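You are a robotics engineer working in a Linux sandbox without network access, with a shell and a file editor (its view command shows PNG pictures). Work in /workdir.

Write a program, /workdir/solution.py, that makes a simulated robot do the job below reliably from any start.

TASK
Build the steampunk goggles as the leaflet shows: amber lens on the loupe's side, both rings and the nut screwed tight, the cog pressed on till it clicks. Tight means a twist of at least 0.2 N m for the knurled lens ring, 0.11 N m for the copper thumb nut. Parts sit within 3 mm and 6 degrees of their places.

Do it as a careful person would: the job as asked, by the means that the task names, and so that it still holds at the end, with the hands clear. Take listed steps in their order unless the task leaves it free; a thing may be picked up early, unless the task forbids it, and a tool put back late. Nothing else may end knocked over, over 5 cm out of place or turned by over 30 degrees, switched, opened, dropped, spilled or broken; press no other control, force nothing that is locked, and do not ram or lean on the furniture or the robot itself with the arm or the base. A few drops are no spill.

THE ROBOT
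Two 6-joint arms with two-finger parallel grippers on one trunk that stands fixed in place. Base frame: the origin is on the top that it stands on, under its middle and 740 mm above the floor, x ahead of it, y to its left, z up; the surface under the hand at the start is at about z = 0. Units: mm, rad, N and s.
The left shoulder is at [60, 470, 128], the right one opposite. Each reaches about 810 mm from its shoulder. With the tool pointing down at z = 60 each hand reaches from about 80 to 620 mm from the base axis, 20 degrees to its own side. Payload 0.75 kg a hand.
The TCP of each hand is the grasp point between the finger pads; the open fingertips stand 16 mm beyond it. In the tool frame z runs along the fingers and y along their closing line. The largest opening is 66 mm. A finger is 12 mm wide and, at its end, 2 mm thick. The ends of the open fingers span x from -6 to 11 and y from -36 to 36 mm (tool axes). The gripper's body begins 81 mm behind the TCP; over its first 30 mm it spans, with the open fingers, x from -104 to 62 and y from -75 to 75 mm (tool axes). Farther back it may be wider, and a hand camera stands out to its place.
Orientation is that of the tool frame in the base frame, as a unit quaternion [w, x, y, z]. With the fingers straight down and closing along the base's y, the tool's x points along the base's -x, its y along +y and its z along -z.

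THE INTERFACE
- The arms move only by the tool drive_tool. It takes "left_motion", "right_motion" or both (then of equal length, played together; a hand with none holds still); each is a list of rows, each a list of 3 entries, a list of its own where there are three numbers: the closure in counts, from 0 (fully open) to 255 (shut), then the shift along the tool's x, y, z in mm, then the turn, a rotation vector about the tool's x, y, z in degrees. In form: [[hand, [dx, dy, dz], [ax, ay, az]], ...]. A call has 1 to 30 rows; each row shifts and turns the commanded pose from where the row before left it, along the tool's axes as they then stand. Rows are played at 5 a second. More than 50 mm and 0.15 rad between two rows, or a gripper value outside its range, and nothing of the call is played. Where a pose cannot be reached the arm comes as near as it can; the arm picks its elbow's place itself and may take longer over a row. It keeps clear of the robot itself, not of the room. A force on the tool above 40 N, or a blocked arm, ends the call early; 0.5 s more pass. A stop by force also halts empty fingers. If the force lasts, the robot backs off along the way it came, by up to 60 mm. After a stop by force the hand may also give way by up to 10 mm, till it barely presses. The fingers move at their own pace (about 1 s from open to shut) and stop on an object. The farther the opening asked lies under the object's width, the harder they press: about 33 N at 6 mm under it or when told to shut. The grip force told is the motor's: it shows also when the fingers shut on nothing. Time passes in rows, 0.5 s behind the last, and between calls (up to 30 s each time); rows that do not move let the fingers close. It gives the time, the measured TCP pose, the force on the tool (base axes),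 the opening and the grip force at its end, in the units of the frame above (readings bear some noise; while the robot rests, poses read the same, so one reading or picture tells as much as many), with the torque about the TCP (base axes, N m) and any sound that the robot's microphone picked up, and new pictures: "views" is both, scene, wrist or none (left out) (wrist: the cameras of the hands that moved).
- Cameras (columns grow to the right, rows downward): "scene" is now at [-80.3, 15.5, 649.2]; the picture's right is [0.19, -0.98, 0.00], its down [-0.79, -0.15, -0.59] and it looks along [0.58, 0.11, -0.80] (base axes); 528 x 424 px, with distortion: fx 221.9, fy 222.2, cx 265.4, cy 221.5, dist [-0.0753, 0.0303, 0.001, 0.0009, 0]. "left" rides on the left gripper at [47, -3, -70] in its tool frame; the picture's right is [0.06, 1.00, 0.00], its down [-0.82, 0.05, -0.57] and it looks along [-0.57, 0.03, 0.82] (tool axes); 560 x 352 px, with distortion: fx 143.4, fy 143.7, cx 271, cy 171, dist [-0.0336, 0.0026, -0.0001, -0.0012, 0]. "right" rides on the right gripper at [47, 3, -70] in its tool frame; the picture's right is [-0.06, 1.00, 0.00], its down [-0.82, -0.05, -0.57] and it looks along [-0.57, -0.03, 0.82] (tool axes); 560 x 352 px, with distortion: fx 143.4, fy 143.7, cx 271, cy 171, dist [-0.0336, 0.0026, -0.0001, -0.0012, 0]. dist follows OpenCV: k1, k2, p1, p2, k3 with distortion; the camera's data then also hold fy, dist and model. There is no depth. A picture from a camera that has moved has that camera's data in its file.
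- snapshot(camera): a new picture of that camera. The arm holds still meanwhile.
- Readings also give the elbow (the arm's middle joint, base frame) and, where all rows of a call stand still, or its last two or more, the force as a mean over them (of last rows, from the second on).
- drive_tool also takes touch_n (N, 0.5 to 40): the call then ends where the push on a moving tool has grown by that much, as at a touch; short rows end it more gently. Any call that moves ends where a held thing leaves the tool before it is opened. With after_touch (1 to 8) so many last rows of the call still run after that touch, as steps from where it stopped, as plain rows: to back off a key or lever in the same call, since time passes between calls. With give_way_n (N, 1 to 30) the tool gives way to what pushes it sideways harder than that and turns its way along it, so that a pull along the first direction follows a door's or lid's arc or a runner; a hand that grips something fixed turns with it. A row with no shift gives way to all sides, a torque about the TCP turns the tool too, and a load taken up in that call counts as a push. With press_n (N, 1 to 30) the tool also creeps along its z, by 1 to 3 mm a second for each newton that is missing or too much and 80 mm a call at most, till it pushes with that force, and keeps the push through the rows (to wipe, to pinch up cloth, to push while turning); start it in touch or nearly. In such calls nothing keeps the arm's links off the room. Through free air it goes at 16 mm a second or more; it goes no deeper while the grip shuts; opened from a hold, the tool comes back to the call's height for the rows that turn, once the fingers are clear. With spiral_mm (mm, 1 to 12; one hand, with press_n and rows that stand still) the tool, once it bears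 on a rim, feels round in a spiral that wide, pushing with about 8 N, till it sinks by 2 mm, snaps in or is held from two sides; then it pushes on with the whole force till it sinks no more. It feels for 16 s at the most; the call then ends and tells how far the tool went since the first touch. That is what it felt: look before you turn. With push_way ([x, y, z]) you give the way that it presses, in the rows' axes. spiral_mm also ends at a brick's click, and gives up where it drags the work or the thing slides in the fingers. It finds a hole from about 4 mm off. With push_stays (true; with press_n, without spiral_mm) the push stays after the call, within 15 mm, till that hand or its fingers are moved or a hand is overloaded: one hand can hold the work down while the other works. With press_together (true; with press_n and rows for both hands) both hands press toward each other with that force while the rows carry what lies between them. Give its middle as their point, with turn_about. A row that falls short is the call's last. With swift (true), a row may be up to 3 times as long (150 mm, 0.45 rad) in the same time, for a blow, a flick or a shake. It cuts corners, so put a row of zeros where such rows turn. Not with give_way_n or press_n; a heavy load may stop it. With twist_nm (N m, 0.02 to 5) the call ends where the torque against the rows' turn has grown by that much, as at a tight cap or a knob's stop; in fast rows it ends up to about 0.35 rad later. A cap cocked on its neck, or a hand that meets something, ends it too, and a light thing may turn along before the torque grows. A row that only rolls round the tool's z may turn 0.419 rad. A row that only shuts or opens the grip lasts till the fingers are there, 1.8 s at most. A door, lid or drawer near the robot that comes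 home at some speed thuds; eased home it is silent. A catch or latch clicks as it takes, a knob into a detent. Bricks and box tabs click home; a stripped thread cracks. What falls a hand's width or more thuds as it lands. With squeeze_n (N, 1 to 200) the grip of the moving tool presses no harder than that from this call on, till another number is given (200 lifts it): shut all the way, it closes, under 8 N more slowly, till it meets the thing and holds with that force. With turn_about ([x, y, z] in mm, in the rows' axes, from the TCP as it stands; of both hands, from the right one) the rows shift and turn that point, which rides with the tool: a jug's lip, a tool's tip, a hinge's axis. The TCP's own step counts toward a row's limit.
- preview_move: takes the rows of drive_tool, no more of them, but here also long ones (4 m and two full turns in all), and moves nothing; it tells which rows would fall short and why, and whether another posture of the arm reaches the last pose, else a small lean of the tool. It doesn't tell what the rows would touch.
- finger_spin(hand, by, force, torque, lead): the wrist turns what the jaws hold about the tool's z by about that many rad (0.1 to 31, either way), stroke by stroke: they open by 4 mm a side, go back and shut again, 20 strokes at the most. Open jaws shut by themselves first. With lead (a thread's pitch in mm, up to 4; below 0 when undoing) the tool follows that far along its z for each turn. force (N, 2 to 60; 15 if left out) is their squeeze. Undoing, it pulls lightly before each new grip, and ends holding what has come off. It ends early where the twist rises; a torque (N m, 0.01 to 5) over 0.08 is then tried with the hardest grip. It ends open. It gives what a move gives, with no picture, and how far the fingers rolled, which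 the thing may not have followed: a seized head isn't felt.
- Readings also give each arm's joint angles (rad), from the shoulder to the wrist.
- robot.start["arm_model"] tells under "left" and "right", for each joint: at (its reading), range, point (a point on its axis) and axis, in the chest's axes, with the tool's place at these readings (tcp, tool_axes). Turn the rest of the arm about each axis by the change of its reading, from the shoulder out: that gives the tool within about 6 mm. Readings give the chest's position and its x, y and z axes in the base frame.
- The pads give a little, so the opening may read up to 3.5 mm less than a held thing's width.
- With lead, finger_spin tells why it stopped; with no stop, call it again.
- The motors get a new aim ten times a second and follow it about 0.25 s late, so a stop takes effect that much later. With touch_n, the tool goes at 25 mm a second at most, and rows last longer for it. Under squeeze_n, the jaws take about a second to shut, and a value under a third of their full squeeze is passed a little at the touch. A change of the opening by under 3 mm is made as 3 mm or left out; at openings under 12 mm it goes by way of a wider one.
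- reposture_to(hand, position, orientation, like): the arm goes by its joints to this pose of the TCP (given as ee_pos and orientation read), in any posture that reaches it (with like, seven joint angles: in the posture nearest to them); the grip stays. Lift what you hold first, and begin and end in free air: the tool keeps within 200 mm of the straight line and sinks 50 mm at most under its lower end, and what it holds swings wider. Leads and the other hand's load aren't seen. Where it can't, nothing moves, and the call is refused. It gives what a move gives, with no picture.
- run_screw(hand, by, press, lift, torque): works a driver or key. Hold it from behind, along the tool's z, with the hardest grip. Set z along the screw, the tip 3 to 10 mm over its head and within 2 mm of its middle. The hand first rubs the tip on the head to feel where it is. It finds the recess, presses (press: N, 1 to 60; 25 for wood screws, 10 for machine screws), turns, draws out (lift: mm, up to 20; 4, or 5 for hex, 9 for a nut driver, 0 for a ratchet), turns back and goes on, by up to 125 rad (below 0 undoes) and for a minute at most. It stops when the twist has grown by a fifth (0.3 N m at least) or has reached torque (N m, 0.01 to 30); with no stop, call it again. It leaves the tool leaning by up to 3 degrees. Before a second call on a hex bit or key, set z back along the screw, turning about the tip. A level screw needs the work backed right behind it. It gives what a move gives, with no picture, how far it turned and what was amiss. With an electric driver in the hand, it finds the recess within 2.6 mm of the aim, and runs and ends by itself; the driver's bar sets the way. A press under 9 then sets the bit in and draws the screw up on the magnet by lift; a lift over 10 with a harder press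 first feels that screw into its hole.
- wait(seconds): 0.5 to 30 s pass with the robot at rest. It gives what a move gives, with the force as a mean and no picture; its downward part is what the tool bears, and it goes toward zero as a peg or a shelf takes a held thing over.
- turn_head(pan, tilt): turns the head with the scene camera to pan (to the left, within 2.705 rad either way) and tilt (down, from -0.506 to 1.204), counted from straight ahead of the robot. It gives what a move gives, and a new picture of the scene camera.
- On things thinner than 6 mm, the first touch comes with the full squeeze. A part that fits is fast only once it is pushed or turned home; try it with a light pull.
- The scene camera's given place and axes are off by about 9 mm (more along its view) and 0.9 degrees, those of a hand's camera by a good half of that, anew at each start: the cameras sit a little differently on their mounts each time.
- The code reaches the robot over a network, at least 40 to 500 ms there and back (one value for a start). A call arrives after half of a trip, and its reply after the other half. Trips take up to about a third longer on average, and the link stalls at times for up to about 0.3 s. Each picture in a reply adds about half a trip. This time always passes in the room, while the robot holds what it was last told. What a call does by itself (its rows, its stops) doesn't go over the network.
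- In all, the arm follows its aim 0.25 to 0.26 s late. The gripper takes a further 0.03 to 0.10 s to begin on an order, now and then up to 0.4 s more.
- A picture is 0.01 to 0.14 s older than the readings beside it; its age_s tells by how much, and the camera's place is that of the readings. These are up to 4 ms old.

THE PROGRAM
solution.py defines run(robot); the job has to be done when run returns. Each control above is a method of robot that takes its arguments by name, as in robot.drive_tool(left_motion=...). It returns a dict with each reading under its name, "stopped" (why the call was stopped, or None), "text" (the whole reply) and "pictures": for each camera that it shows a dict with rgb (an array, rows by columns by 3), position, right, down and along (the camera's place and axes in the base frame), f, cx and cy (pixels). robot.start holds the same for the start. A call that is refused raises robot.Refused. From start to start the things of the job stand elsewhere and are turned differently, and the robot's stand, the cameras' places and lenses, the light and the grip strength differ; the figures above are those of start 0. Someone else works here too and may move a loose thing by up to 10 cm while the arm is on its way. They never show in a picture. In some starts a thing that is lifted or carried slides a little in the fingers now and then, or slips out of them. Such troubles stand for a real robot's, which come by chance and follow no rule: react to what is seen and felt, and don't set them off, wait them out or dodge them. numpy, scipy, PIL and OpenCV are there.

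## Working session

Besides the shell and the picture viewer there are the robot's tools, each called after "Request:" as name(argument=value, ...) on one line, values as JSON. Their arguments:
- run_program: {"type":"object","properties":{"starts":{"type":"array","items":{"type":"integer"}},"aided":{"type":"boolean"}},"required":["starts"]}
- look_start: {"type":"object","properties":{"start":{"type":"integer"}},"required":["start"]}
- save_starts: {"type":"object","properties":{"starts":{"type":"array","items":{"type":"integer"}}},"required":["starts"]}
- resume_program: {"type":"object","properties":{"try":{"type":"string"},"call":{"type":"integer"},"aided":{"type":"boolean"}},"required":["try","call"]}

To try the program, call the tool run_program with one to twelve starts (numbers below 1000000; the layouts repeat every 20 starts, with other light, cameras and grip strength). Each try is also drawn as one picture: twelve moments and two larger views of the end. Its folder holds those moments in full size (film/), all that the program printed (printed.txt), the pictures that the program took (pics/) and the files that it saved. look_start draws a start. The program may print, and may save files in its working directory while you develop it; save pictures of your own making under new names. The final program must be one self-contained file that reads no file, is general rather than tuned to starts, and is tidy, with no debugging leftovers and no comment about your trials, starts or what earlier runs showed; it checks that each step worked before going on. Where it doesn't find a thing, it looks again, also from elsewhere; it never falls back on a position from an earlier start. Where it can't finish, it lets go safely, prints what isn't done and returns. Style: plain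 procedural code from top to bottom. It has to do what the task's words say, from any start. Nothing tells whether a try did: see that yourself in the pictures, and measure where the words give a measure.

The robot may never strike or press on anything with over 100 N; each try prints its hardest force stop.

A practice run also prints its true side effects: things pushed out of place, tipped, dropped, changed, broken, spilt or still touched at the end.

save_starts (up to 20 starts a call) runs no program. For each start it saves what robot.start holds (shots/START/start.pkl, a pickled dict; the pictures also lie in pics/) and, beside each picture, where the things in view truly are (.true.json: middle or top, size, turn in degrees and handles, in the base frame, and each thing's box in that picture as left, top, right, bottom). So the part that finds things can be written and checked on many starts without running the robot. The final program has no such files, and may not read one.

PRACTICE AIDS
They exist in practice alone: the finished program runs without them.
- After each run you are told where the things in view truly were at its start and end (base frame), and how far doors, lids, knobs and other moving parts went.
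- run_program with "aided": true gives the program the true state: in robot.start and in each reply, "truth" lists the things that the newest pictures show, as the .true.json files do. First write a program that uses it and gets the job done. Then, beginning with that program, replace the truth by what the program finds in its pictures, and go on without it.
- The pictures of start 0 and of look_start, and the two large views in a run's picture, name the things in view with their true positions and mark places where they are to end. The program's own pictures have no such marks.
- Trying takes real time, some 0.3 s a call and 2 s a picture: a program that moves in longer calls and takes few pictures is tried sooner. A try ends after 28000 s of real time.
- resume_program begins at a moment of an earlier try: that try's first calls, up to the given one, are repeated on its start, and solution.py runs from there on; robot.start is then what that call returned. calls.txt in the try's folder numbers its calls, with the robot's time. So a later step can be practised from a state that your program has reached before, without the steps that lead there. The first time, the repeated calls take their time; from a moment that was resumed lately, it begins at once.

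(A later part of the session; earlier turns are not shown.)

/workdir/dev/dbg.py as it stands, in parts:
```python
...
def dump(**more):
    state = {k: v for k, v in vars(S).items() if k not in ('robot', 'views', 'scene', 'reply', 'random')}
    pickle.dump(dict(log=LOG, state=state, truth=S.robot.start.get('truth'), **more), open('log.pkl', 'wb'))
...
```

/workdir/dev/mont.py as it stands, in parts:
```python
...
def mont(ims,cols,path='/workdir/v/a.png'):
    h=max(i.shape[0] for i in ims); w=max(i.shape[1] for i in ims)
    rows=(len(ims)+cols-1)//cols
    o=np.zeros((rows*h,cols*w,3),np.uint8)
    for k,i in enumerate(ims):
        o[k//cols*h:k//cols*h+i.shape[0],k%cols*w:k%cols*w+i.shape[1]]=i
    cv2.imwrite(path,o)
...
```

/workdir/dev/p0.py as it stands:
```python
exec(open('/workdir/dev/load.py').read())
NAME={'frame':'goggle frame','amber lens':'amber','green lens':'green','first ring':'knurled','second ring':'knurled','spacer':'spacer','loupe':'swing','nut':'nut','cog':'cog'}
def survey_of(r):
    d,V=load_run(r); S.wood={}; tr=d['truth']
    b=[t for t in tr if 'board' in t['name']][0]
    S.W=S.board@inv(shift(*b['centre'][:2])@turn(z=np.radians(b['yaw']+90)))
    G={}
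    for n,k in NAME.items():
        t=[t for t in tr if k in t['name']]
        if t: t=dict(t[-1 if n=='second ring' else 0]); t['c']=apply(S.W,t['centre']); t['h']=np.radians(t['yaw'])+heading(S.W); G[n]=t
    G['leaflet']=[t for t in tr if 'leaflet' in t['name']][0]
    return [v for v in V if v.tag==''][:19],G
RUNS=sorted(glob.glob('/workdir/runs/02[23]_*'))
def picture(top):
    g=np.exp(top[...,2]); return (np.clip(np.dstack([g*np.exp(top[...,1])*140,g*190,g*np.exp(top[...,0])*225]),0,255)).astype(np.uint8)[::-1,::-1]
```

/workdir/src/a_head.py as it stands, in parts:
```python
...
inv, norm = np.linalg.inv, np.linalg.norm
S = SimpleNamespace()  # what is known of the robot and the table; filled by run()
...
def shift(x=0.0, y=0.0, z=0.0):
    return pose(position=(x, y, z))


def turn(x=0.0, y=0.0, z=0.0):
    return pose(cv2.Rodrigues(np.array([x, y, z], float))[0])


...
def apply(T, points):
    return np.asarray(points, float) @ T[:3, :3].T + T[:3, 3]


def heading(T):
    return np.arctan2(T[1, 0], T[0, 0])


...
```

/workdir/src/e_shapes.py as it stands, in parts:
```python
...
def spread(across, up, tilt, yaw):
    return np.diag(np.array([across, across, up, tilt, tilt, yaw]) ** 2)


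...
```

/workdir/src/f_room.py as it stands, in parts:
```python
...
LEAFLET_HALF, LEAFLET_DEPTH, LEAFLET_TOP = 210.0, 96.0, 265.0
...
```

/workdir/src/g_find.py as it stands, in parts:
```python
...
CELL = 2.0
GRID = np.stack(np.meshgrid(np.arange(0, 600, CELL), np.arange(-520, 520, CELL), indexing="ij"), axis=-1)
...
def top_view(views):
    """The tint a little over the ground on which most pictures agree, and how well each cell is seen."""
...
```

Request:
run_program(starts=[111,112,113,114,115,116,117,118,119,102], aided=true)

```text
start 111: the program ran to its end; ended at 62 s after 43 calls; force stops 0; side effects: none; picture: runs/023_start111/film.png
truly, at the start (base frame, mm): goggle frame middle [328.0, -74.0, 37.0], turned 130.0 degrees; green goggle lens middle [419.0, 157.0, 5.0], turned 135.0 degrees; amber goggle lens middle [191.0, 165.0, 14.0], turned 81.0 degrees; black loupe spacer middle [305.0, -231.0, 22.0], turned 40.0 degrees; swing loupe middle [162.0, -208.0, 13.0], turned 45.0 degrees; knurled lens ring middle [315.0, 291.0, 14.0], turned 10.0 degrees; knurled lens ring middle [182.0, 245.0, 16.0], turned -132.0 degrees; copper thumb nut middle [502.0, -261.0, 7.0], turned 18.0 degrees; silver brow cog middle [183.0, -109.0, 16.0], turned 138.0 degrees; goggles project board middle [266.0, -30.0, 11.0], turned -91.0 degrees; goggles leaflet middle [574.0, 7.0, 133.0], turned -91.0 degrees
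truly, at the end (base frame, mm): goggle frame middle [328.0, -74.0, 37.0], turned 130.0 degrees; green goggle lens middle [419.0, 157.0, 5.0], turned 135.0 degrees; amber goggle lens middle [191.0, 165.0, 14.0], turned 81.0 degrees; black loupe spacer middle [305.0, -231.0, 22.0], turned 40.0 degrees; swing loupe middle [162.0, -208.0, 13.0], turned 45.0 degrees; knurled lens ring middle [315.0, 291.0, 14.0], turned 10.0 degrees; knurled lens ring middle [182.0, 245.0, 16.0], turned -132.0 degrees; copper thumb nut middle [502.0, -261.0, 7.0], turned 18.0 degrees; silver brow cog middle [183.0, -109.0, 16.0], turned 138.0 degrees; art brush middle [575.0, 649.0, 126.0], turned -162.0 degrees; art brush middle [582.0, 640.0, 125.0], turned -176.0 degrees; tall glass middle [596.0, 654.0, 75.0], turned 90.0 degrees
[(np.int64(9), 13), (np.int64(9), 13)] [273.67 -34.8 ]

start 112: the program ran to its end; ended at 64 s after 43 calls; force stops 0; side effects: none; picture: runs/023_start112/film.png
truly, at the start (base frame, mm): goggle frame middle [193.0, -15.0, 38.0], turned -32.0 degrees; green goggle lens middle [330.0, 219.0, 5.0], turned -64.0 degrees; amber goggle lens middle [131.0, 133.0, 15.0], turned -61.0 degrees; black loupe spacer middle [204.0, -126.0, 22.0], turned -178.0 degrees; swing loupe middle [125.0, -249.0, 13.0], turned -92.0 degrees; knurled lens ring middle [216.0, 343.0, 14.0], turned 129.0 degrees; knurled lens ring middle [104.0, 333.0, 16.0], turned -77.0 degrees; copper thumb nut middle [325.0, -262.0, 7.0], turned 137.0 degrees; silver brow cog middle [111.0, -127.0, 16.0], turned -166.0 degrees; goggles leaflet middle [473.0, 26.0, 133.0], turned -89.0 degrees; goggles project board middle [170.0, 25.0, 11.0], turned -90.0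 degrees
truly, at the end (base frame, mm): goggle frame middle [193.0, -15.0, 38.0], turned -32.0 degrees; green goggle lens middle [330.0, 219.0, 5.0], turned -64.0 degrees; amber goggle lens middle [131.0, 133.0, 15.0], turned -61.0 degrees; black loupe spacer middle [204.0, -126.0, 22.0], turned -178.0 degrees; swing loupe middle [125.0, -249.0, 13.0], turned -92.0 degrees; knurled lens ring middle [216.0, 343.0, 14.0], turned 129.0 degrees; knurled lens ring middle [104.0, 333.0, 16.0], turned -77.0 degrees; copper thumb nut middle [325.0, -262.0, 7.0], turned 137.0 degrees; silver brow cog middle [111.0, -127.0, 16.0], turned -166.0 degrees; ball of twine middle [495.0, -655.0, 35.0], turned 90.0 degrees; tall glass middle [497.0, 703.0, 75.0], turned 90.0 degrees
[(np.int64(9), 13), (np.int64(9), 13)] [180.41  23.73]

start 113: the program ran to its end; ended at 72 s after 43 calls; force stops 0; side effects: none; picture: runs/023_start113/film.png
truly, at the start (base frame, mm): goggle frame middle [170.0, -25.0, 38.0], turned -90.0 degrees; green goggle lens middle [250.0, -2.0, 14.0], turned -93.0 degrees; amber goggle lens middle [156.0, 136.0, 14.0], turned 25.0 degrees; black loupe spacer middle [244.0, -172.0, 22.0], turned -104.0 degrees; swing loupe middle [151.0, -324.0, 13.0], turned 93.0 degrees; knurled lens ring middle [271.0, 277.0, 13.0], turned 166.0 degrees; knurled lens ring middle [53.0, 271.0, 13.0], turned 63.0 degrees; copper thumb nut middle [311.0, -286.0, 7.0], turned -145.0 degrees; silver brow cog middle [108.0, -66.0, 17.0], turned 96.0 degrees; goggles leaflet middle [462.0, -69.0, 133.0], turned -93.0 degrees; goggles project board middle [170.0, -25.0, 11.0], turned -90.0 degrees
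truly, at the end (base frame, mm): goggle frame middle [170.0, -25.0, 38.0], turned -90.0 degrees; green goggle lens middle [250.0, -2.0, 14.0], turned -93.0 degrees; amber goggle lens middle [156.0, 136.0, 14.0], turned 25.0 degrees; black loupe spacer middle [244.0, -172.0, 22.0], turned -104.0 degrees; swing loupe middle [151.0, -324.0, 13.0], turned 93.0 degrees; knurled lens ring middle [271.0, 277.0, 13.0], turned 166.0 degrees; knurled lens ring middle [53.0, 271.0, 13.0], turned 63.0 degrees; copper thumb nut middle [311.0, -286.0, 7.0], turned -145.0 degrees; silver brow cog middle [108.0, -66.0, 17.0], turned 96.0 degrees; tall glass middle [497.0, 653.0, 75.0], turned 90.0 degrees; ball of twine middle [495.0, -705.0, 35.0], turned 90.0 degrees
[(np.int64(9), 13), (np.int64(9), 13)] [168.12 -13.37]

start 114: the program ran to its end; ended at 83 s after 43 calls; force stops 0; side effects: none; picture: runs/023_start114/film.png
truly, at the start (base frame, mm): goggle frame middle [297.0, -150.0, 38.0], turned -174.0 degrees; green goggle lens middle [405.0, -25.0, 5.0], turned 65.0 degrees; amber goggle lens middle [232.0, 120.0, 14.0], turned -21.0 degrees; black loupe spacer middle [407.0, 77.0, 13.0], turned -137.0 degrees; swing loupe middle [230.0, 7.0, 14.0], turned 128.0 degrees; knurled lens ring middle [261.0, 211.0, 16.0], turned -9.0 degrees; knurled lens ring middle [150.0, 159.0, 13.0], turned 140.0 degrees; copper thumb nut middle [405.0, -308.0, 7.0], turned -69.0 degrees; silver brow cog middle [211.0, -64.0, 17.0], turned -97.0 degrees; goggles project board middle [266.0, -39.0, 11.0], turned -90.0 degrees; goggles leaflet middle [557.0, -98.0, 133.0], turned -88.0 degrees
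truly, at the end (base frame, mm): goggle frame middle [297.0, -150.0, 38.0], turned -174.0 degrees; green goggle lens middle [405.0, -25.0, 5.0], turned 65.0 degrees; amber goggle lens middle [232.0, 120.0, 14.0], turned -21.0 degrees; black loupe spacer middle [407.0, 77.0, 13.0], turned -137.0 degrees; swing loupe middle [230.0, 7.0, 14.0], turned 128.0 degrees; knurled lens ring middle [261.0, 211.0, 16.0], turned -9.0 degrees; knurled lens ring middle [150.0, 159.0, 13.0], turned 140.0 degrees; copper thumb nut middle [405.0, -308.0, 7.0], turned -69.0 degrees; silver brow cog middle [211.0, -64.0, 17.0], turned -97.0 degrees; art brush middle [575.0, 649.0, 126.0], turned -162.0 degrees; art brush middle [582.0, 640.0, 125.0], turned -176.0 degrees; tall glass middle [597.0, 653.0, 75.0], turned 90.0 degrees
[(np.int64(9), 13), (np.int64(9), 13)] [266.59 -30.32]

start 115: the program ran to its end; ended at 65 s after 43 calls; force stops 0; side effects: none; picture: runs/023_start115/film.png
truly, at the start (base frame, mm): goggle frame middle [254.0, 20.0, 38.0], turned 12.0 degrees; green goggle lens middle [337.0, 223.0, 5.0], turned -13.0 degrees; amber goggle lens middle [182.0, 121.0, 15.0], turned -56.0 degrees; black loupe spacer middle [339.0, -187.0, 13.0], turned 82.0 degrees; swing loupe middle [115.0, -125.0, 13.0], turned 71.0 degrees; knurled lens ring middle [311.0, 331.0, 13.0], turned 173.0 degrees; knurled lens ring middle [150.0, 330.0, 16.0], turned -147.0 degrees; copper thumb nut middle [230.0, -233.0, 16.0], turned 41.0 degrees; silver brow cog middle [175.0, -71.0, 17.0], turned 21.0 degrees; goggles project board middle [217.0, 29.0, 11.0], turned -90.0 degrees; goggles leaflet middle [521.0, -38.0, 133.0], turned -92.0 degrees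; art brush middle [532.0, 690.0, 125.0], turned -176.0 degrees; art brush middle [525.0, 699.0, 126.0], turned -162.0 degrees
truly, at the end (base frame, mm): goggle frame middle [254.0, 20.0, 38.0], turned 12.0 degrees; green goggle lens middle [337.0, 223.0, 5.0], turned -13.0 degrees; amber goggle lens middle [182.0, 121.0, 15.0], turned -56.0 degrees; black loupe spacer middle [339.0, -187.0, 13.0], turned 82.0 degrees; swing loupe middle [115.0, -125.0, 13.0], turned 71.0 degrees; knurled lens ring middle [311.0, 331.0, 13.0], turned 173.0 degrees; knurled lens ring middle [150.0, 330.0, 16.0], turned -147.0 degrees; copper thumb nut middle [230.0, -233.0, 16.0], turned 41.0 degrees; silver brow cog middle [175.0, -71.0, 17.0], turned 21.0 degrees; ball of twine middle [545.0, -655.0, 35.0], turned 90.0 degrees; tall glass middle [546.0, 704.0, 75.0], turned 90.0 degrees
[(np.int64(9), 13), (np.int64(9), 13)] [209.21  38.61]

start 116: the program ran to its end; ended at 70 s after 43 calls; force stops 0; side effects: none; picture: runs/023_start116/film.png
truly, at the start (base frame, mm): goggle frame middle [249.0, -129.0, 38.0], turned 138.0 degrees; green goggle lens middle [335.0, 98.0, 10.0], turned 179.0 degrees; amber goggle lens middle [170.0, 155.0, 14.0], turned -90.0 degrees; black loupe spacer middle [318.0, 8.0, 22.0], turned 60.0 degrees; swing loupe middle [197.0, -308.0, 13.0], turned 131.0 degrees; knurled lens ring middle [287.0, 238.0, 16.0], turned -90.0 degrees; knurled lens ring middle [137.0, 246.0, 16.0], turned 149.0 degrees; copper thumb nut middle [296.0, -347.0, 11.0], turned 2.0 degrees; silver brow cog middle [110.0, -239.0, 11.0], turned -130.0 degrees; goggles project board middle [220.0, -25.0, 11.0], turned -90.0 degrees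; goggles leaflet middle [515.0, -62.0, 133.0], turned -93.0 degrees
truly, at the end (base frame, mm): goggle frame middle [249.0, -129.0, 38.0], turned 138.0 degrees; green goggle lens middle [335.0, 98.0, 10.0], turned 179.0 degrees; amber goggle lens middle [170.0, 155.0, 14.0], turned -90.0 degrees; black loupe spacer middle [318.0, 8.0, 22.0], turned 60.0 degrees; swing loupe middle [197.0, -308.0, 13.0], turned 131.0 degrees; knurled lens ring middle [287.0, 238.0, 16.0], turned -90.0 degrees; knurled lens ring middle [137.0, 246.0, 16.0], turned 149.0 degrees; copper thumb nut middle [296.0, -347.0, 11.0], turned 2.0 degrees; silver brow cog middle [110.0, -239.0, 11.0], turned -130.0 degrees; art brush middle [525.0, 649.0, 126.0], turned -162.0 degrees; art brush middle [532.0, 640.0, 125.0], turned -176.0 degrees; tall glass middle [546.0, 654.0, 75.0], turned 90.0 degrees; ball of twine middle [545.0, -705.0, 35.0], turned 90.0 degrees
[(np.int64(9), 13), (np.int64(9), 13)] [219.26 -26.96]

start 117: the program ran to its end; ended at 64 s after 43 calls; force stops 0; side effects: none; picture: runs/023_start117/film.png
truly, at the start (base frame, mm): goggle frame middle [350.0, -98.0, 37.0], turned 1.0 degrees; green goggle lens middle [276.0, 69.0, 15.0], turned -170.0 degrees; amber goggle lens middle [198.0, 151.0, 14.0], turned -76.0 degrees; black loupe spacer middle [369.0, -195.0, 22.0], turned 134.0 degrees; swing loupe middle [245.0, -191.0, 13.0], turned 25.0 degrees; knurled lens ring middle [332.0, 297.0, 14.0], turned 94.0 degrees; knurled lens ring middle [238.0, 268.0, 16.0], turned -77.0 degrees; copper thumb nut middle [298.0, -327.0, 16.0], turned -113.0 degrees; silver brow cog middle [211.0, -290.0, 16.0], turned 150.0 degrees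; goggles project board middle [270.0, -25.0, 11.0], turned -90.0 degrees; goggles leaflet middle [580.0, -25.0, 133.0], turned -90.0 degrees
truly, at the end (base frame, mm): goggle frame middle [350.0, -98.0, 37.0], turned 1.0 degrees; green goggle lens middle [276.0, 69.0, 15.0], turned -170.0 degrees; amber goggle lens middle [198.0, 151.0, 14.0], turned -76.0 degrees; black loupe spacer middle [369.0, -195.0, 22.0], turned 134.0 degrees; swing loupe middle [245.0, -191.0, 13.0], turned 25.0 degrees; knurled lens ring middle [332.0, 297.0, 14.0], turned 94.0 degrees; knurled lens ring middle [238.0, 268.0, 16.0], turned -77.0 degrees; copper thumb nut middle [298.0, -327.0, 16.0], turned -113.0 degrees; silver brow cog middle [211.0, -290.0, 16.0], turned 150.0 degrees; art brush middle [575.0, 649.0, 126.0], turned -162.0 degrees; art brush middle [582.0, 640.0, 125.0], turned -176.0 degrees; tall glass middle [597.0, 653.0, 75.0], turned 90.0 degrees
[(np.int64(9), 13), (np.int64(9), 13)] [262.15 -25.04]

start 118: the program ran to its end; ended at 72 s after 43 calls; force stops 0; side effects: none; picture: runs/023_start118/film.png
truly, at the start (base frame, mm): goggle frame middle [329.0, -85.0, 37.0], turned 129.0 degrees; green goggle lens middle [390.0, 122.0, 9.0], turned -60.0 degrees; amber goggle lens middle [301.0, 157.0, 14.0], turned -99.0 degrees; black loupe spacer middle [398.0, -250.0, 13.0], turned 93.0 degrees; swing loupe middle [178.0, -278.0, 13.0], turned -117.0 degrees; knurled lens ring middle [309.0, 233.0, 16.0], turned -85.0 degrees; knurled lens ring middle [220.0, 245.0, 14.0], turned 115.0 degrees; copper thumb nut middle [366.0, -402.0, 7.0], turned 56.0 degrees; silver brow cog middle [187.0, -84.0, 16.0], turned -15.0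 degrees; goggles project board middle [270.0, -75.0, 11.0], turned -90.0 degrees; goggles leaflet middle [563.0, -15.0, 133.0], turned -87.0 degrees
truly, at the end (base frame, mm): goggle frame middle [329.0, -85.0, 37.0], turned 129.0 degrees; green goggle lens middle [390.0, 122.0, 9.0], turned -60.0 degrees; amber goggle lens middle [301.0, 157.0, 14.0], turned -99.0 degrees; black loupe spacer middle [398.0, -250.0, 13.0], turned 93.0 degrees; swing loupe middle [178.0, -278.0, 13.0], turned -117.0 degrees; knurled lens ring middle [309.0, 233.0, 16.0], turned -85.0 degrees; knurled lens ring middle [220.0, 245.0, 14.0], turned 115.0 degrees; copper thumb nut middle [366.0, -402.0, 7.0], turned 56.0 degrees; silver brow cog middle [187.0, -84.0, 16.0], turned -15.0 degrees; art brush middle [575.0, 599.0, 126.0], turned -162.0 degrees; art brush middle [582.0, 590.0, 125.0], turned -176.0 degrees; tall glass middle [597.0, 603.0, 75.0], turned 90.0 degrees; goggles project board middle [270.0, -75.0, 11.0], turned -90.0 degrees
[(np.int64(9), 13), (np.int64(9), 13)] [272.23 -78.47]

start 119: the program ran to its end; ended at 74 s after 43 calls; force stops 0; side effects: none; picture: runs/023_start119/film.png
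truly, at the start (base frame, mm): goggle frame middle [281.0, -35.0, 37.0], turned 12.0 degrees; green goggle lens middle [330.0, 139.0, 11.0], turned 37.0 degrees; amber goggle lens middle [198.0, 78.0, 15.0], turned 140.0 degrees; black loupe spacer middle [327.0, -229.0, 13.0], turned 79.0 degrees; swing loupe middle [108.0, -217.0, 10.0], turned -39.0 degrees; knurled lens ring middle [328.0, 301.0, 12.0], turned -20.0 degrees; knurled lens ring middle [116.0, 168.0, 15.0], turned -4.0 degrees; copper thumb nut middle [330.0, -271.0, 9.0], turned -98.0 degrees; silver brow cog middle [150.0, -291.0, 16.0], turned -13.0 degrees; goggles leaflet middle [521.0, -58.0, 133.0], turned -90.0 degrees; goggles project board middle [220.0, -25.0, 11.0], turned -90.0 degrees
truly, at the end (base frame, mm): goggle frame middle [281.0, -35.0, 37.0], turned 12.0 degrees; green goggle lens middle [330.0, 139.0, 11.0], turned 37.0 degrees; amber goggle lens middle [198.0, 78.0, 15.0], turned 140.0 degrees; black loupe spacer middle [327.0, -229.0, 13.0], turned 79.0 degrees; swing loupe middle [108.0, -217.0, 10.0], turned -39.0 degrees; knurled lens ring middle [328.0, 301.0, 12.0], turned -20.0 degrees; knurled lens ring middle [116.0, 168.0, 15.0], turned -4.0 degrees; copper thumb nut middle [330.0, -271.0, 9.0], turned -98.0 degrees; silver brow cog middle [150.0, -291.0, 16.0], turned -13.0 degrees; art brush middle [525.0, 649.0, 126.0], turned -162.0 degrees; art brush middle [532.0, 640.0, 125.0], turned -176.0 degrees; tall glass middle [547.0, 653.0, 75.0], turned 90.0 degrees; ball of twine middle [545.0, -705.0, 35.0], turned 90.0 degrees
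[(np.int64(9), 13), (np.int64(9), 13)] [228.75 -15.18]

start 102: the program ran to its end; ended at 75 s after 43 calls; force stops 0; side effects: none; picture: runs/023_start102/film.png
truly, at the start (base frame, mm): goggle frame middle [220.0, 25.0, 38.0], turned -90.0 degrees; green goggle lens middle [371.0, -33.0, 5.0], turned -80.0 degrees; amber goggle lens middle [154.0, 209.0, 14.0], turned -122.0 degrees; black loupe spacer middle [283.0, -33.0, 22.0], turned -137.0 degrees; swing loupe middle [181.0, -205.0, 13.0], turned -88.0 degrees; knurled lens ring middle [308.0, 256.0, 16.0], turned 18.0 degrees; knurled lens ring middle [170.0, 290.0, 16.0], turned -90.0 degrees; copper thumb nut middle [338.0, -208.0, 7.0], turned 179.0 degrees; silver brow cog middle [128.0, -192.0, 16.0], turned 21.0 degrees; goggles leaflet middle [524.0, 38.0, 133.0], turned -88.0 degrees; goggles project board middle [220.0, 25.0, 11.0], turned -90.0 degrees
truly, at the end (base frame, mm): goggle frame middle [220.0, 25.0, 38.0], turned -90.0 degrees; green goggle lens middle [371.0, -33.0, 5.0], turned -80.0 degrees; amber goggle lens middle [154.0, 209.0, 14.0], turned -122.0 degrees; black loupe spacer middle [283.0, -33.0, 22.0], turned -137.0 degrees; swing loupe middle [181.0, -205.0, 13.0], turned -88.0 degrees; knurled lens ring middle [308.0, 256.0, 16.0], turned 18.0 degrees; knurled lens ring middle [170.0, 290.0, 16.0], turned -90.0 degrees; copper thumb nut middle [338.0, -208.0, 7.0], turned 179.0 degrees; silver brow cog middle [128.0, -192.0, 16.0], turned 21.0 degrees; ball of twine middle [545.0, -655.0, 35.0], turned 90.0 degrees; tall glass middle [546.0, 704.0, 75.0], turned 90.0 degrees
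[(np.int64(9), 13), (np.int64(9), 13)] [219.16  35.95]
```

```bash
cd /workdir; cat > dev/p1.py <<'E'
exec(open('/workdir/dev/p0.py').read())
import os
os.makedirs('cache',exist_ok=True)
RUNS=sorted(RUNS,key=lambda r:int(r.split('start')[-1]))
ims=[]
for r in RUNS:
    V,G=survey_of(r); t=time.time(); top,w=top_view(V)
    pickle.dump((top,w,G,S.board),open('cache/top%s.pkl'%r.split('start')[-1],'wb'))
    ims.append(picture(top))
print(time.time()-t)
mont([up(i,1.5) for i in ims[10:16]],2)
E
python3 dev/p1.py
```

```text
0.6270098686218262
```

View /workdir/v/a.png

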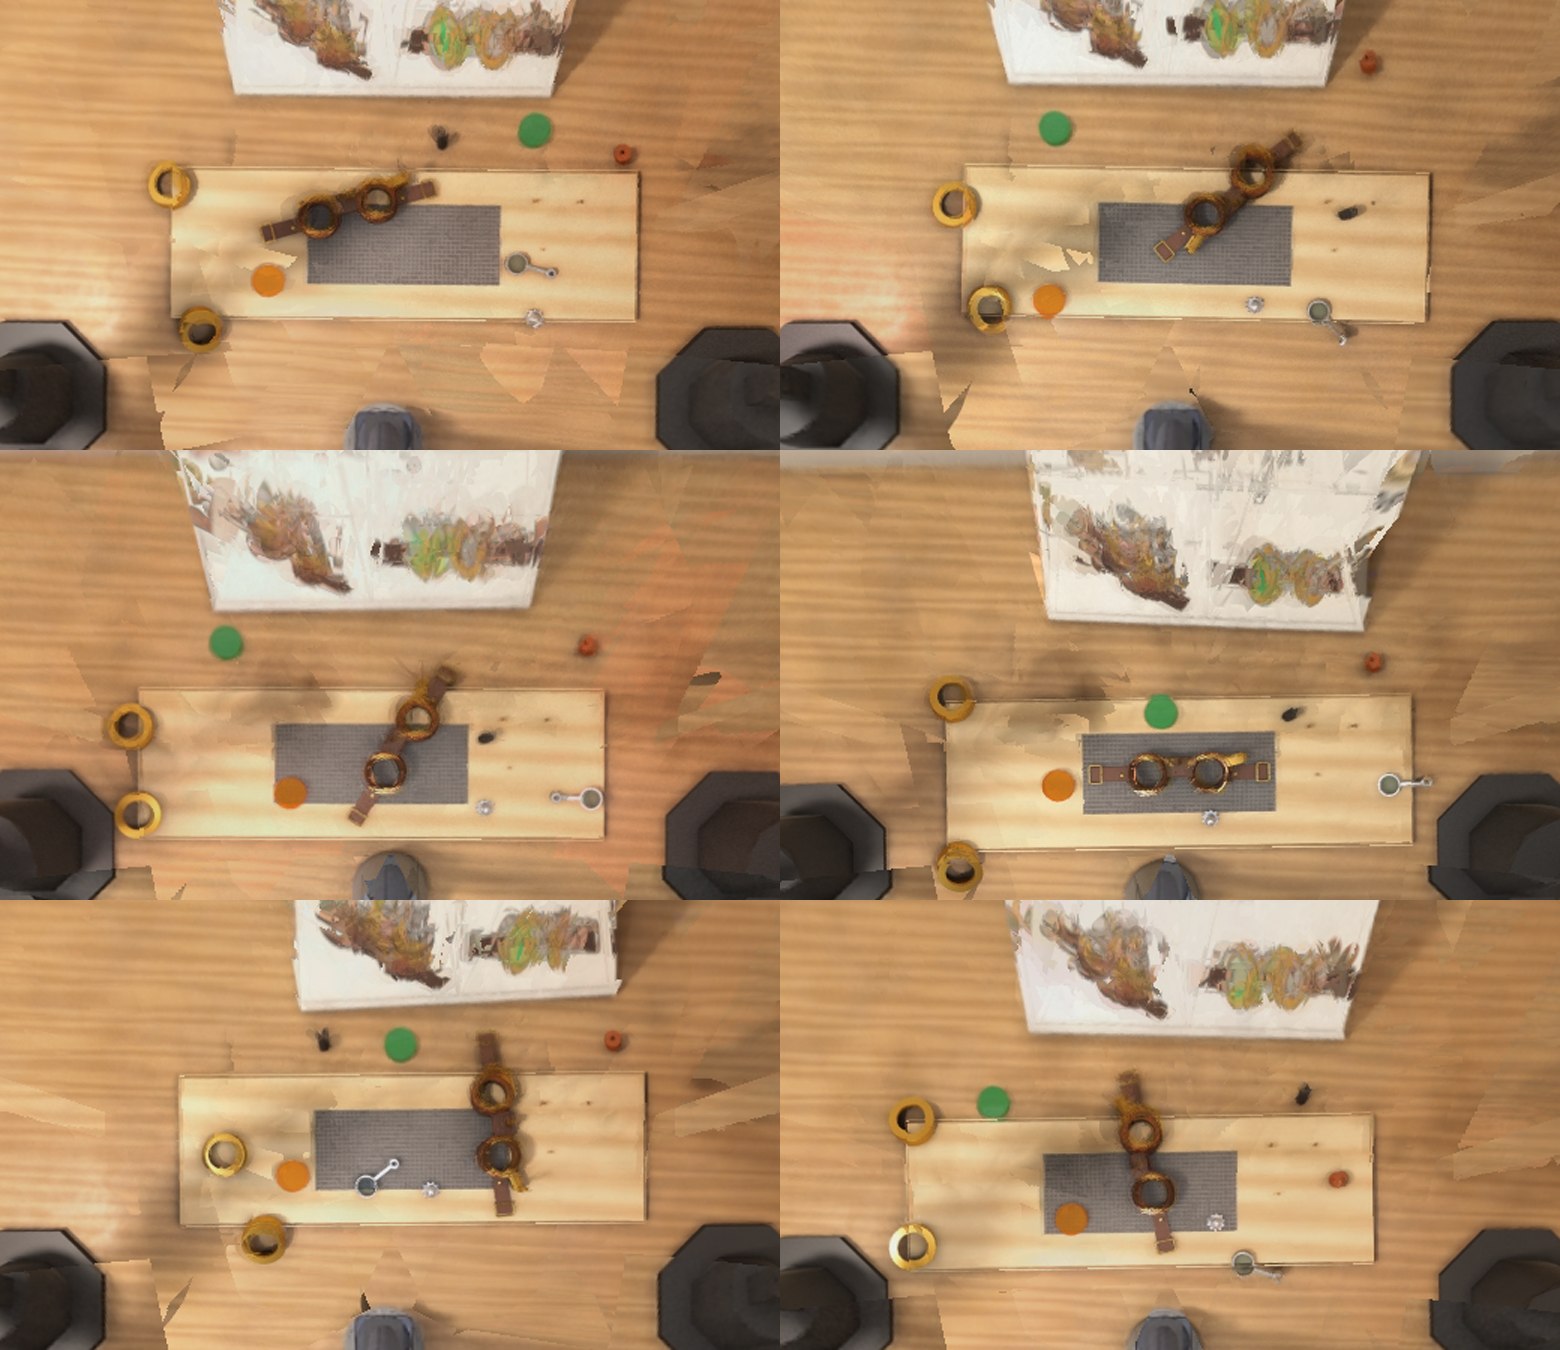

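```bash
cd /workdir; cat >> src/g_find.py <<'E'


def likeness(top, *tints):
    """How much each cell looks like one of the tints, each given as mean and spread."""
    return np.max([np.exp(-0.5 * (((top - mean) / doubt) ** 2).sum(-1)) for mean, doubt in tints], axis=0)


def find_leaflet(top):
    """Notes where the leaflet stands, from its white foot. Gives the cells that it hides."""
    white = (top[..., 1] > 0.12) & (top[..., 2] > -0.45) & (apply(inv(S.board), np.dstack([GRID, top[..., 0]]))[..., 0] > 115)
    _, labels, sizes, _ = cv2.connectedComponentsWithStats(cv2.morphologyEx(white.astype(np.uint8), cv2.MORPH_OPEN, np.ones((3, 3))))
    cells = np.argwhere(labels == 1 + sizes[1:, 4].argmax())
    points = GRID[tuple(cells.T)]

    def foot(yaw):
        local = points @ turn(z=yaw)[:2, :2]
        return local[local[:, 0] < np.percentile(local[:, 0], 0.5) + 8]
    yaw = max(np.arange(-0.4, 0.4, 0.01), key=lambda a: len(foot(a)))
    S.leaflet = turn(z=yaw) @ shift(foot(yaw)[:, 0].min() + LEAFLET_DEPTH, np.percentile(foot(yaw)[:, 1], [1, 99]).mean())
    return cv2.fillConvexPoly(np.zeros(white.shape, np.uint8), cv2.convexHull(cells[:, ::-1].astype(np.int32)), 1) > 0


def stamp(discs, yaw):
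    """Filter that answers to discs (x, y, outer radius, inner radius) which stand out from what is round them."""
    half = int((max(np.hypot(x, y) + outer for x, y, outer, _ in discs) + 12) / CELL)
    cells = CELL * np.moveaxis(np.mgrid[-half:half + 1, -half:half + 1], 0, -1) @ turn(z=yaw)[:2, :2]
    away = [norm(cells - [x, y], axis=-1) for x, y, _, _ in discs]
    inside = np.any([(d <= outer) & (d >= inner) for d, (_, _, outer, inner) in zip(away, discs)], axis=0)
    beyond = np.min([d - outer for d, (_, _, outer, _) in zip(away, discs)], axis=0)
    around = (beyond > 5) & (beyond < 12)
    return (inside / inside.sum() - around / around.sum()).astype(np.float32)


def candidates(like, discs, yaws, count):
    """The places where a map of likeness fits the discs best, as (answer, pose)."""
    answers = np.array([cv2.filter2D(like.astype(np.float32), -1, stamp(discs, yaw)) for yaw in yaws])
    best, found = answers.max(axis=0), []
    for _ in range(count):
        cell = np.unravel_index(best.argmax(), best.shape)
        found.append((best[cell], shift(*GRID[cell]) @ turn(z=yaws[answers[:, cell[0], cell[1]].argmax()])))
        best[norm(GRID - GRID[cell], axis=-1) < 25] = -1
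    return found
E
cat > dev/p2.py <<'E'
exec(open('/workdir/dev/p0.py').read())
AMBER=((.42,-1.03,-.51),(.15,.25,.35)); GREEN=((-.86,-.33,-.32),(.3,.2,.35)); BRASS=((.15,-.6,-.45),(.15,.25,.55))
BLACK=((.08,.09,-1.6),(.2,.2,.45)); COPPER=((.54,-.34,-.96),(.13,.15,.3)); SILVER=((-.07,.2,-.15),(.1,.1,.25)); GLASS=((-.09,.08,-.6),(.1,.1,.25)); BROWN=((.3,-.15,-1.3),(.2,.35,.45))
P={'frame':((BROWN,BRASS),[(0,40,27,19),(0,-40,27,19)]+[(0,y,10,0) for y in (-110,-92,-74,0,74,92,110)],np.arange(36)*np.pi/36),
 'amber lens':((AMBER,),[(0,0,20,0)],[0]),'green lens':((GREEN,),[(0,0,20,0)],[0]),'first ring':((BRASS,),[(0,0,28,18)],[0]),
 'spacer':((BLACK,),[(0,0,7,0)],[0]),'nut':((COPPER,),[(0,0,10,0)],[0]),'cog':((SILVER,),[(0,0,10,0)],[0]),
 'loupe':((SILVER,GLASS),[(19,0,15,0),(-28,0,6,0),(-15,0,3,0),(-8,0,3,0),(0,0,3,0)],np.arange(24)*np.pi/12)}
for n in range(100,120):
    top,w,G,S.board=pickle.load(open(f'cache/top{n}.pkl','rb'))
    hid=find_leaflet(top)
    free=~cv2.dilate(hid.astype(np.uint8),np.ones((5,5))).astype(bool)&(norm(GRID,axis=-1)>60)&(norm(abs(GRID)-[60,470],axis=-1)>95)
    t=G['leaflet']; c=apply(inv(S.board),S.leaflet[:3,3]); 
    print(n,'leaf',S.leaflet[:2,3]-t['centre'][:2]-(G['cog']['c']-G['cog']['centre'])[:2],round(np.degrees(heading(S.leaflet))-t['yaw']-90),end=' | ')
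    for k,(tints,discs,yaws) in P.items():
        C=candidates(likeness(top,*tints)*free,discs,yaws,6)
        tr=[G[k]['c']]+([G['second ring']['c']] if 'ring' in k else [])
        d=[min(norm(T[:2,3]-c[:2]) for c in tr) for a,T in C]
        good=[i for i in range(6) if d[i]<14]; bad=[i for i in range(6) if d[i]>=14]
        print(k[:5],' '.join(f'{i}:{C[i][0]:.2f}({d[i]:.0f})' for i in good),f'x{C[bad[0]][0]:.2f}',end=' | ')
    print()
E
python3 dev/p2.py
```

```text
100 leaf [-4.35  3.73] 0 | frame 0:0.39(1) x0.26 | amber 0:0.45(3) x0.06 | green 0:0.82(0) x0.05 | first 0:0.27(1) 2:0.18(3) x0.20 | space 1:0.48(7) x0.51 | nut 0:0.77(2) x0.21 | cog 0:0.56(1) x0.42 | loupe 0:0.60(2) x0.45 | 
101 leaf [-2.07  2.02] 1 | frame 0:0.37(3) x0.25 | amber 0:0.78(0) x0.12 | green 0:0.90(2) x0.05 | first 0:0.71(8) 1:0.61(6) x0.23 | space 0:0.71(1) x0.41 | nut 0:0.55(2) x0.40 | cog 0:0.36(3) x0.36 | loupe 0:0.57(0) x0.49 | 
102 leaf [-4.27  4.71] 1 | frame 0:0.42(4) x0.26 | amber 0:0.89(1) x0.11 | green 0:0.75(1) x0.03 | first 0:0.55(4) 1:0.22(4) x0.18 | space 0:0.73(1) x0.53 | nut 0:0.83(5) x0.10 | cog 0:0.43(0) x0.33 | loupe 0:0.46(1) x0.33 | 
103 leaf [ 0.95 -3.63] -1 | frame 0:0.38(0) x0.27 | amber 0:0.82(1) x0.21 | green 0:0.66(2) x0.03 | first 0:0.61(13) 1:0.20(6) x0.19 | space 0:0.74(1) x0.53 | nut 0:0.67(4) x0.31 | cog 0:0.59(2) x0.29 | loupe 0:0.53(1) x0.41 | 
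104 leaf [-0.16 -5.97] -1 | frame 0:0.51(3) x0.31 | amber 0:0.72(1) x0.06 | green 0:0.80(1) x0.05 | first 0:0.61(6) 1:0.35(2) x0.23 | space 0:0.61(3) x0.48 | nut 0:0.69(7) x0.18 | cog 0:0.50(2) x0.29 | loupe 0:0.35(2) x0.25 | 
105 leaf [-3.07  4.43] 1 | frame 0:0.46(2) x0.26 | amber 0:0.75(0) x0.08 | green 0:0.92(1) x0.04 | first 0:0.69(5) 1:0.69(7) x0.22 | space 0:0.70(3) x0.50 | nut 0:0.74(2) x0.06 | cog 0:0.51(2) x0.40 | loupe 0:0.69(1) x0.58 | 
106 leaf [-2.75  1.17] 0 | frame 0:0.40(3) x0.32 | amber 0:0.80(2) x0.05 | green 0:0.92(0) x0.05 | first 0:0.83(3) 1:0.68(5) x0.26 | space 0:0.71(1) x0.46 | nut 0:0.69(2) x0.17 | cog 0:0.67(2) x0.44 | loupe 0:0.63(2) x0.57 | 
107 leaf [-2.24 -2.71] -1 | frame 0:0.38(2) x0.26 | amber 0:0.65(4) x0.10 | green 0:0.93(1) x0.05 | first 0:0.70(9) 1:0.52(4) x0.22 | space 0:0.76(2) x0.49 | nut 0:0.81(2) x0.25 | cog 0:0.41(3) x0.37 | loupe 0:0.56(2) x0.51 | 
108 leaf [-0.44  1.37] 0 | frame 0:0.37(1) x0.26 | amber 0:0.83(1) x0.10 | green 0:0.91(5) x0.14 | first 0:0.72(6) 1:0.61(7) x0.19 | space 0:0.70(2) x0.40 | nut 0:0.61(3) x0.40 | cog 0:0.62(2) x0.42 | loupe 1:0.34(2) x0.34 | 
109 leaf [-0.96 -2.01] 0 | frame 0:0.40(3) x0.25 | amber 0:0.88(1) x0.05 | green 0:0.63(1) x0.08 | first 0:0.56(2) 1:0.32(1) x0.24 | space 0:0.77(3) x0.40 | nut 0:0.81(4) x0.19 | cog 0:0.74(0) x0.42 | loupe 0:0.69(1) x0.53 | 
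110 leaf [ 0.64 -4.12] 0 | frame 0:0.50(1) x0.27 | amber 0:0.82(2) x0.10 | green 0:0.79(2) x0.08 | first 0:0.68(4) 1:0.67(6) x0.23 | space 0:0.72(2) x0.53 | nut 0:0.76(5) x0.14 | cog 0:0.63(2) x0.46 | loupe 0:0.62(1) x0.43 | 
111 leaf [-1.54  0.73] 0 | frame 0:0.41(2) x0.27 | amber 0:0.75(1) x0.05 | green 0:0.84(1) x0.05 | first 0:0.70(3) 1:0.55(5) x0.22 | space 0:0.65(2) x0.48 | nut 0:0.67(9) x0.18 | cog 0:0.58(2) x0.46 | loupe 0:0.66(1) x0.56 | 
112 leaf [-2.15  0.01] 0 | frame 0:0.38(3) x0.28 | amber 0:0.61(2) x0.07 | green 0:0.72(1) x0.06 | first 0:0.68(5) 1:0.59(5) x0.19 | space 0:0.63(1) x0.43 | nut 0:0.73(4) x0.25 | cog 0:0.67(1) x0.42 | loupe 0:0.63(1) x0.51 | 
113 leaf [-1.42  5.69] 1 | frame 1:0.38(2) x0.40 | amber 0:0.85(2) x0.13 | green 0:0.93(1) x0.08 | first 0:0.70(9) 1:0.64(6) x0.19 | space 0:0.73(2) x0.45 | nut 0:0.65(3) x0.04 | cog 2:0.41(1) x0.59 | loupe 0:0.51(1) x0.42 | 
114 leaf [-1.65  3.1 ] 1 | frame 0:0.37(1) x0.30 | amber 0:0.79(2) x0.15 | green 0:0.86(1) x0.03 | first 0:0.65(7) 1:0.51(1) x0.24 | space 0:0.71(2) x0.44 | nut 0:0.79(4) x0.18 | cog 0:0.36(4) x0.28 | loupe  x0.29 | 
115 leaf [-2.25  3.28] 1 | frame 0:0.36(3) x0.26 | amber 0:0.56(1) x0.11 | green 0:0.82(2) x0.05 | first 0:0.63(8) 1:0.44(1) x0.26 | space 0:0.75(3) x0.43 | nut 0:0.71(1) x0.19 | cog 1:0.36(3) x0.42 | loupe 0:0.60(4) x0.50 | 
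116 leaf [-1.51 -0.64] 0 | frame 0:0.42(1) x0.28 | amber 0:0.80(2) x0.07 | green 0:0.80(2) x0.07 | first 0:0.77(4) 1:0.41(3) x0.29 | space 0:0.77(1) x0.42 | nut 0:0.57(6) x0.10 | cog 0:0.39(1) x0.28 | loupe 0:0.52(2) x0.42 | 
117 leaf [-1.65  1.37] 0 | frame 0:0.35(3) x0.25 | amber 0:0.86(2) x0.09 | green 0:0.89(1) x0.05 | first 0:0.61(6) 4:0.14(7) x0.17 | space 0:0.71(2) x0.46 | nut 0:0.86(4) x0.17 | cog 1:0.62(1) x0.69 | loupe 0:0.68(1) x0.56 | 
118 leaf [-1.31 -4.47] -1 | frame 0:0.39(1) x0.28 | amber 0:0.77(1) x0.09 | green 0:0.82(2) x0.03 | first 0:0.71(2) 1:0.61(6) x0.18 | space 0:0.79(1) x0.48 | nut 0:0.78(6) x0.14 | cog 0:0.69(1) x0.60 | loupe 0:0.53(1) x0.45 | 
119 leaf [-1.74  1.14] -1 | frame 0:0.37(1) x0.25 | amber 0:0.49(1) x0.15 | green 0:0.78(2) x0.07 | first 0:0.68(7) 1:0.57(5) x0.16 | space 0:0.68(2) x0.52 | nut 0:0.60(3) x0.20 | cog 0:0.59(2) x0.32 | loupe 0:0.48(3) x0.36 | 
```

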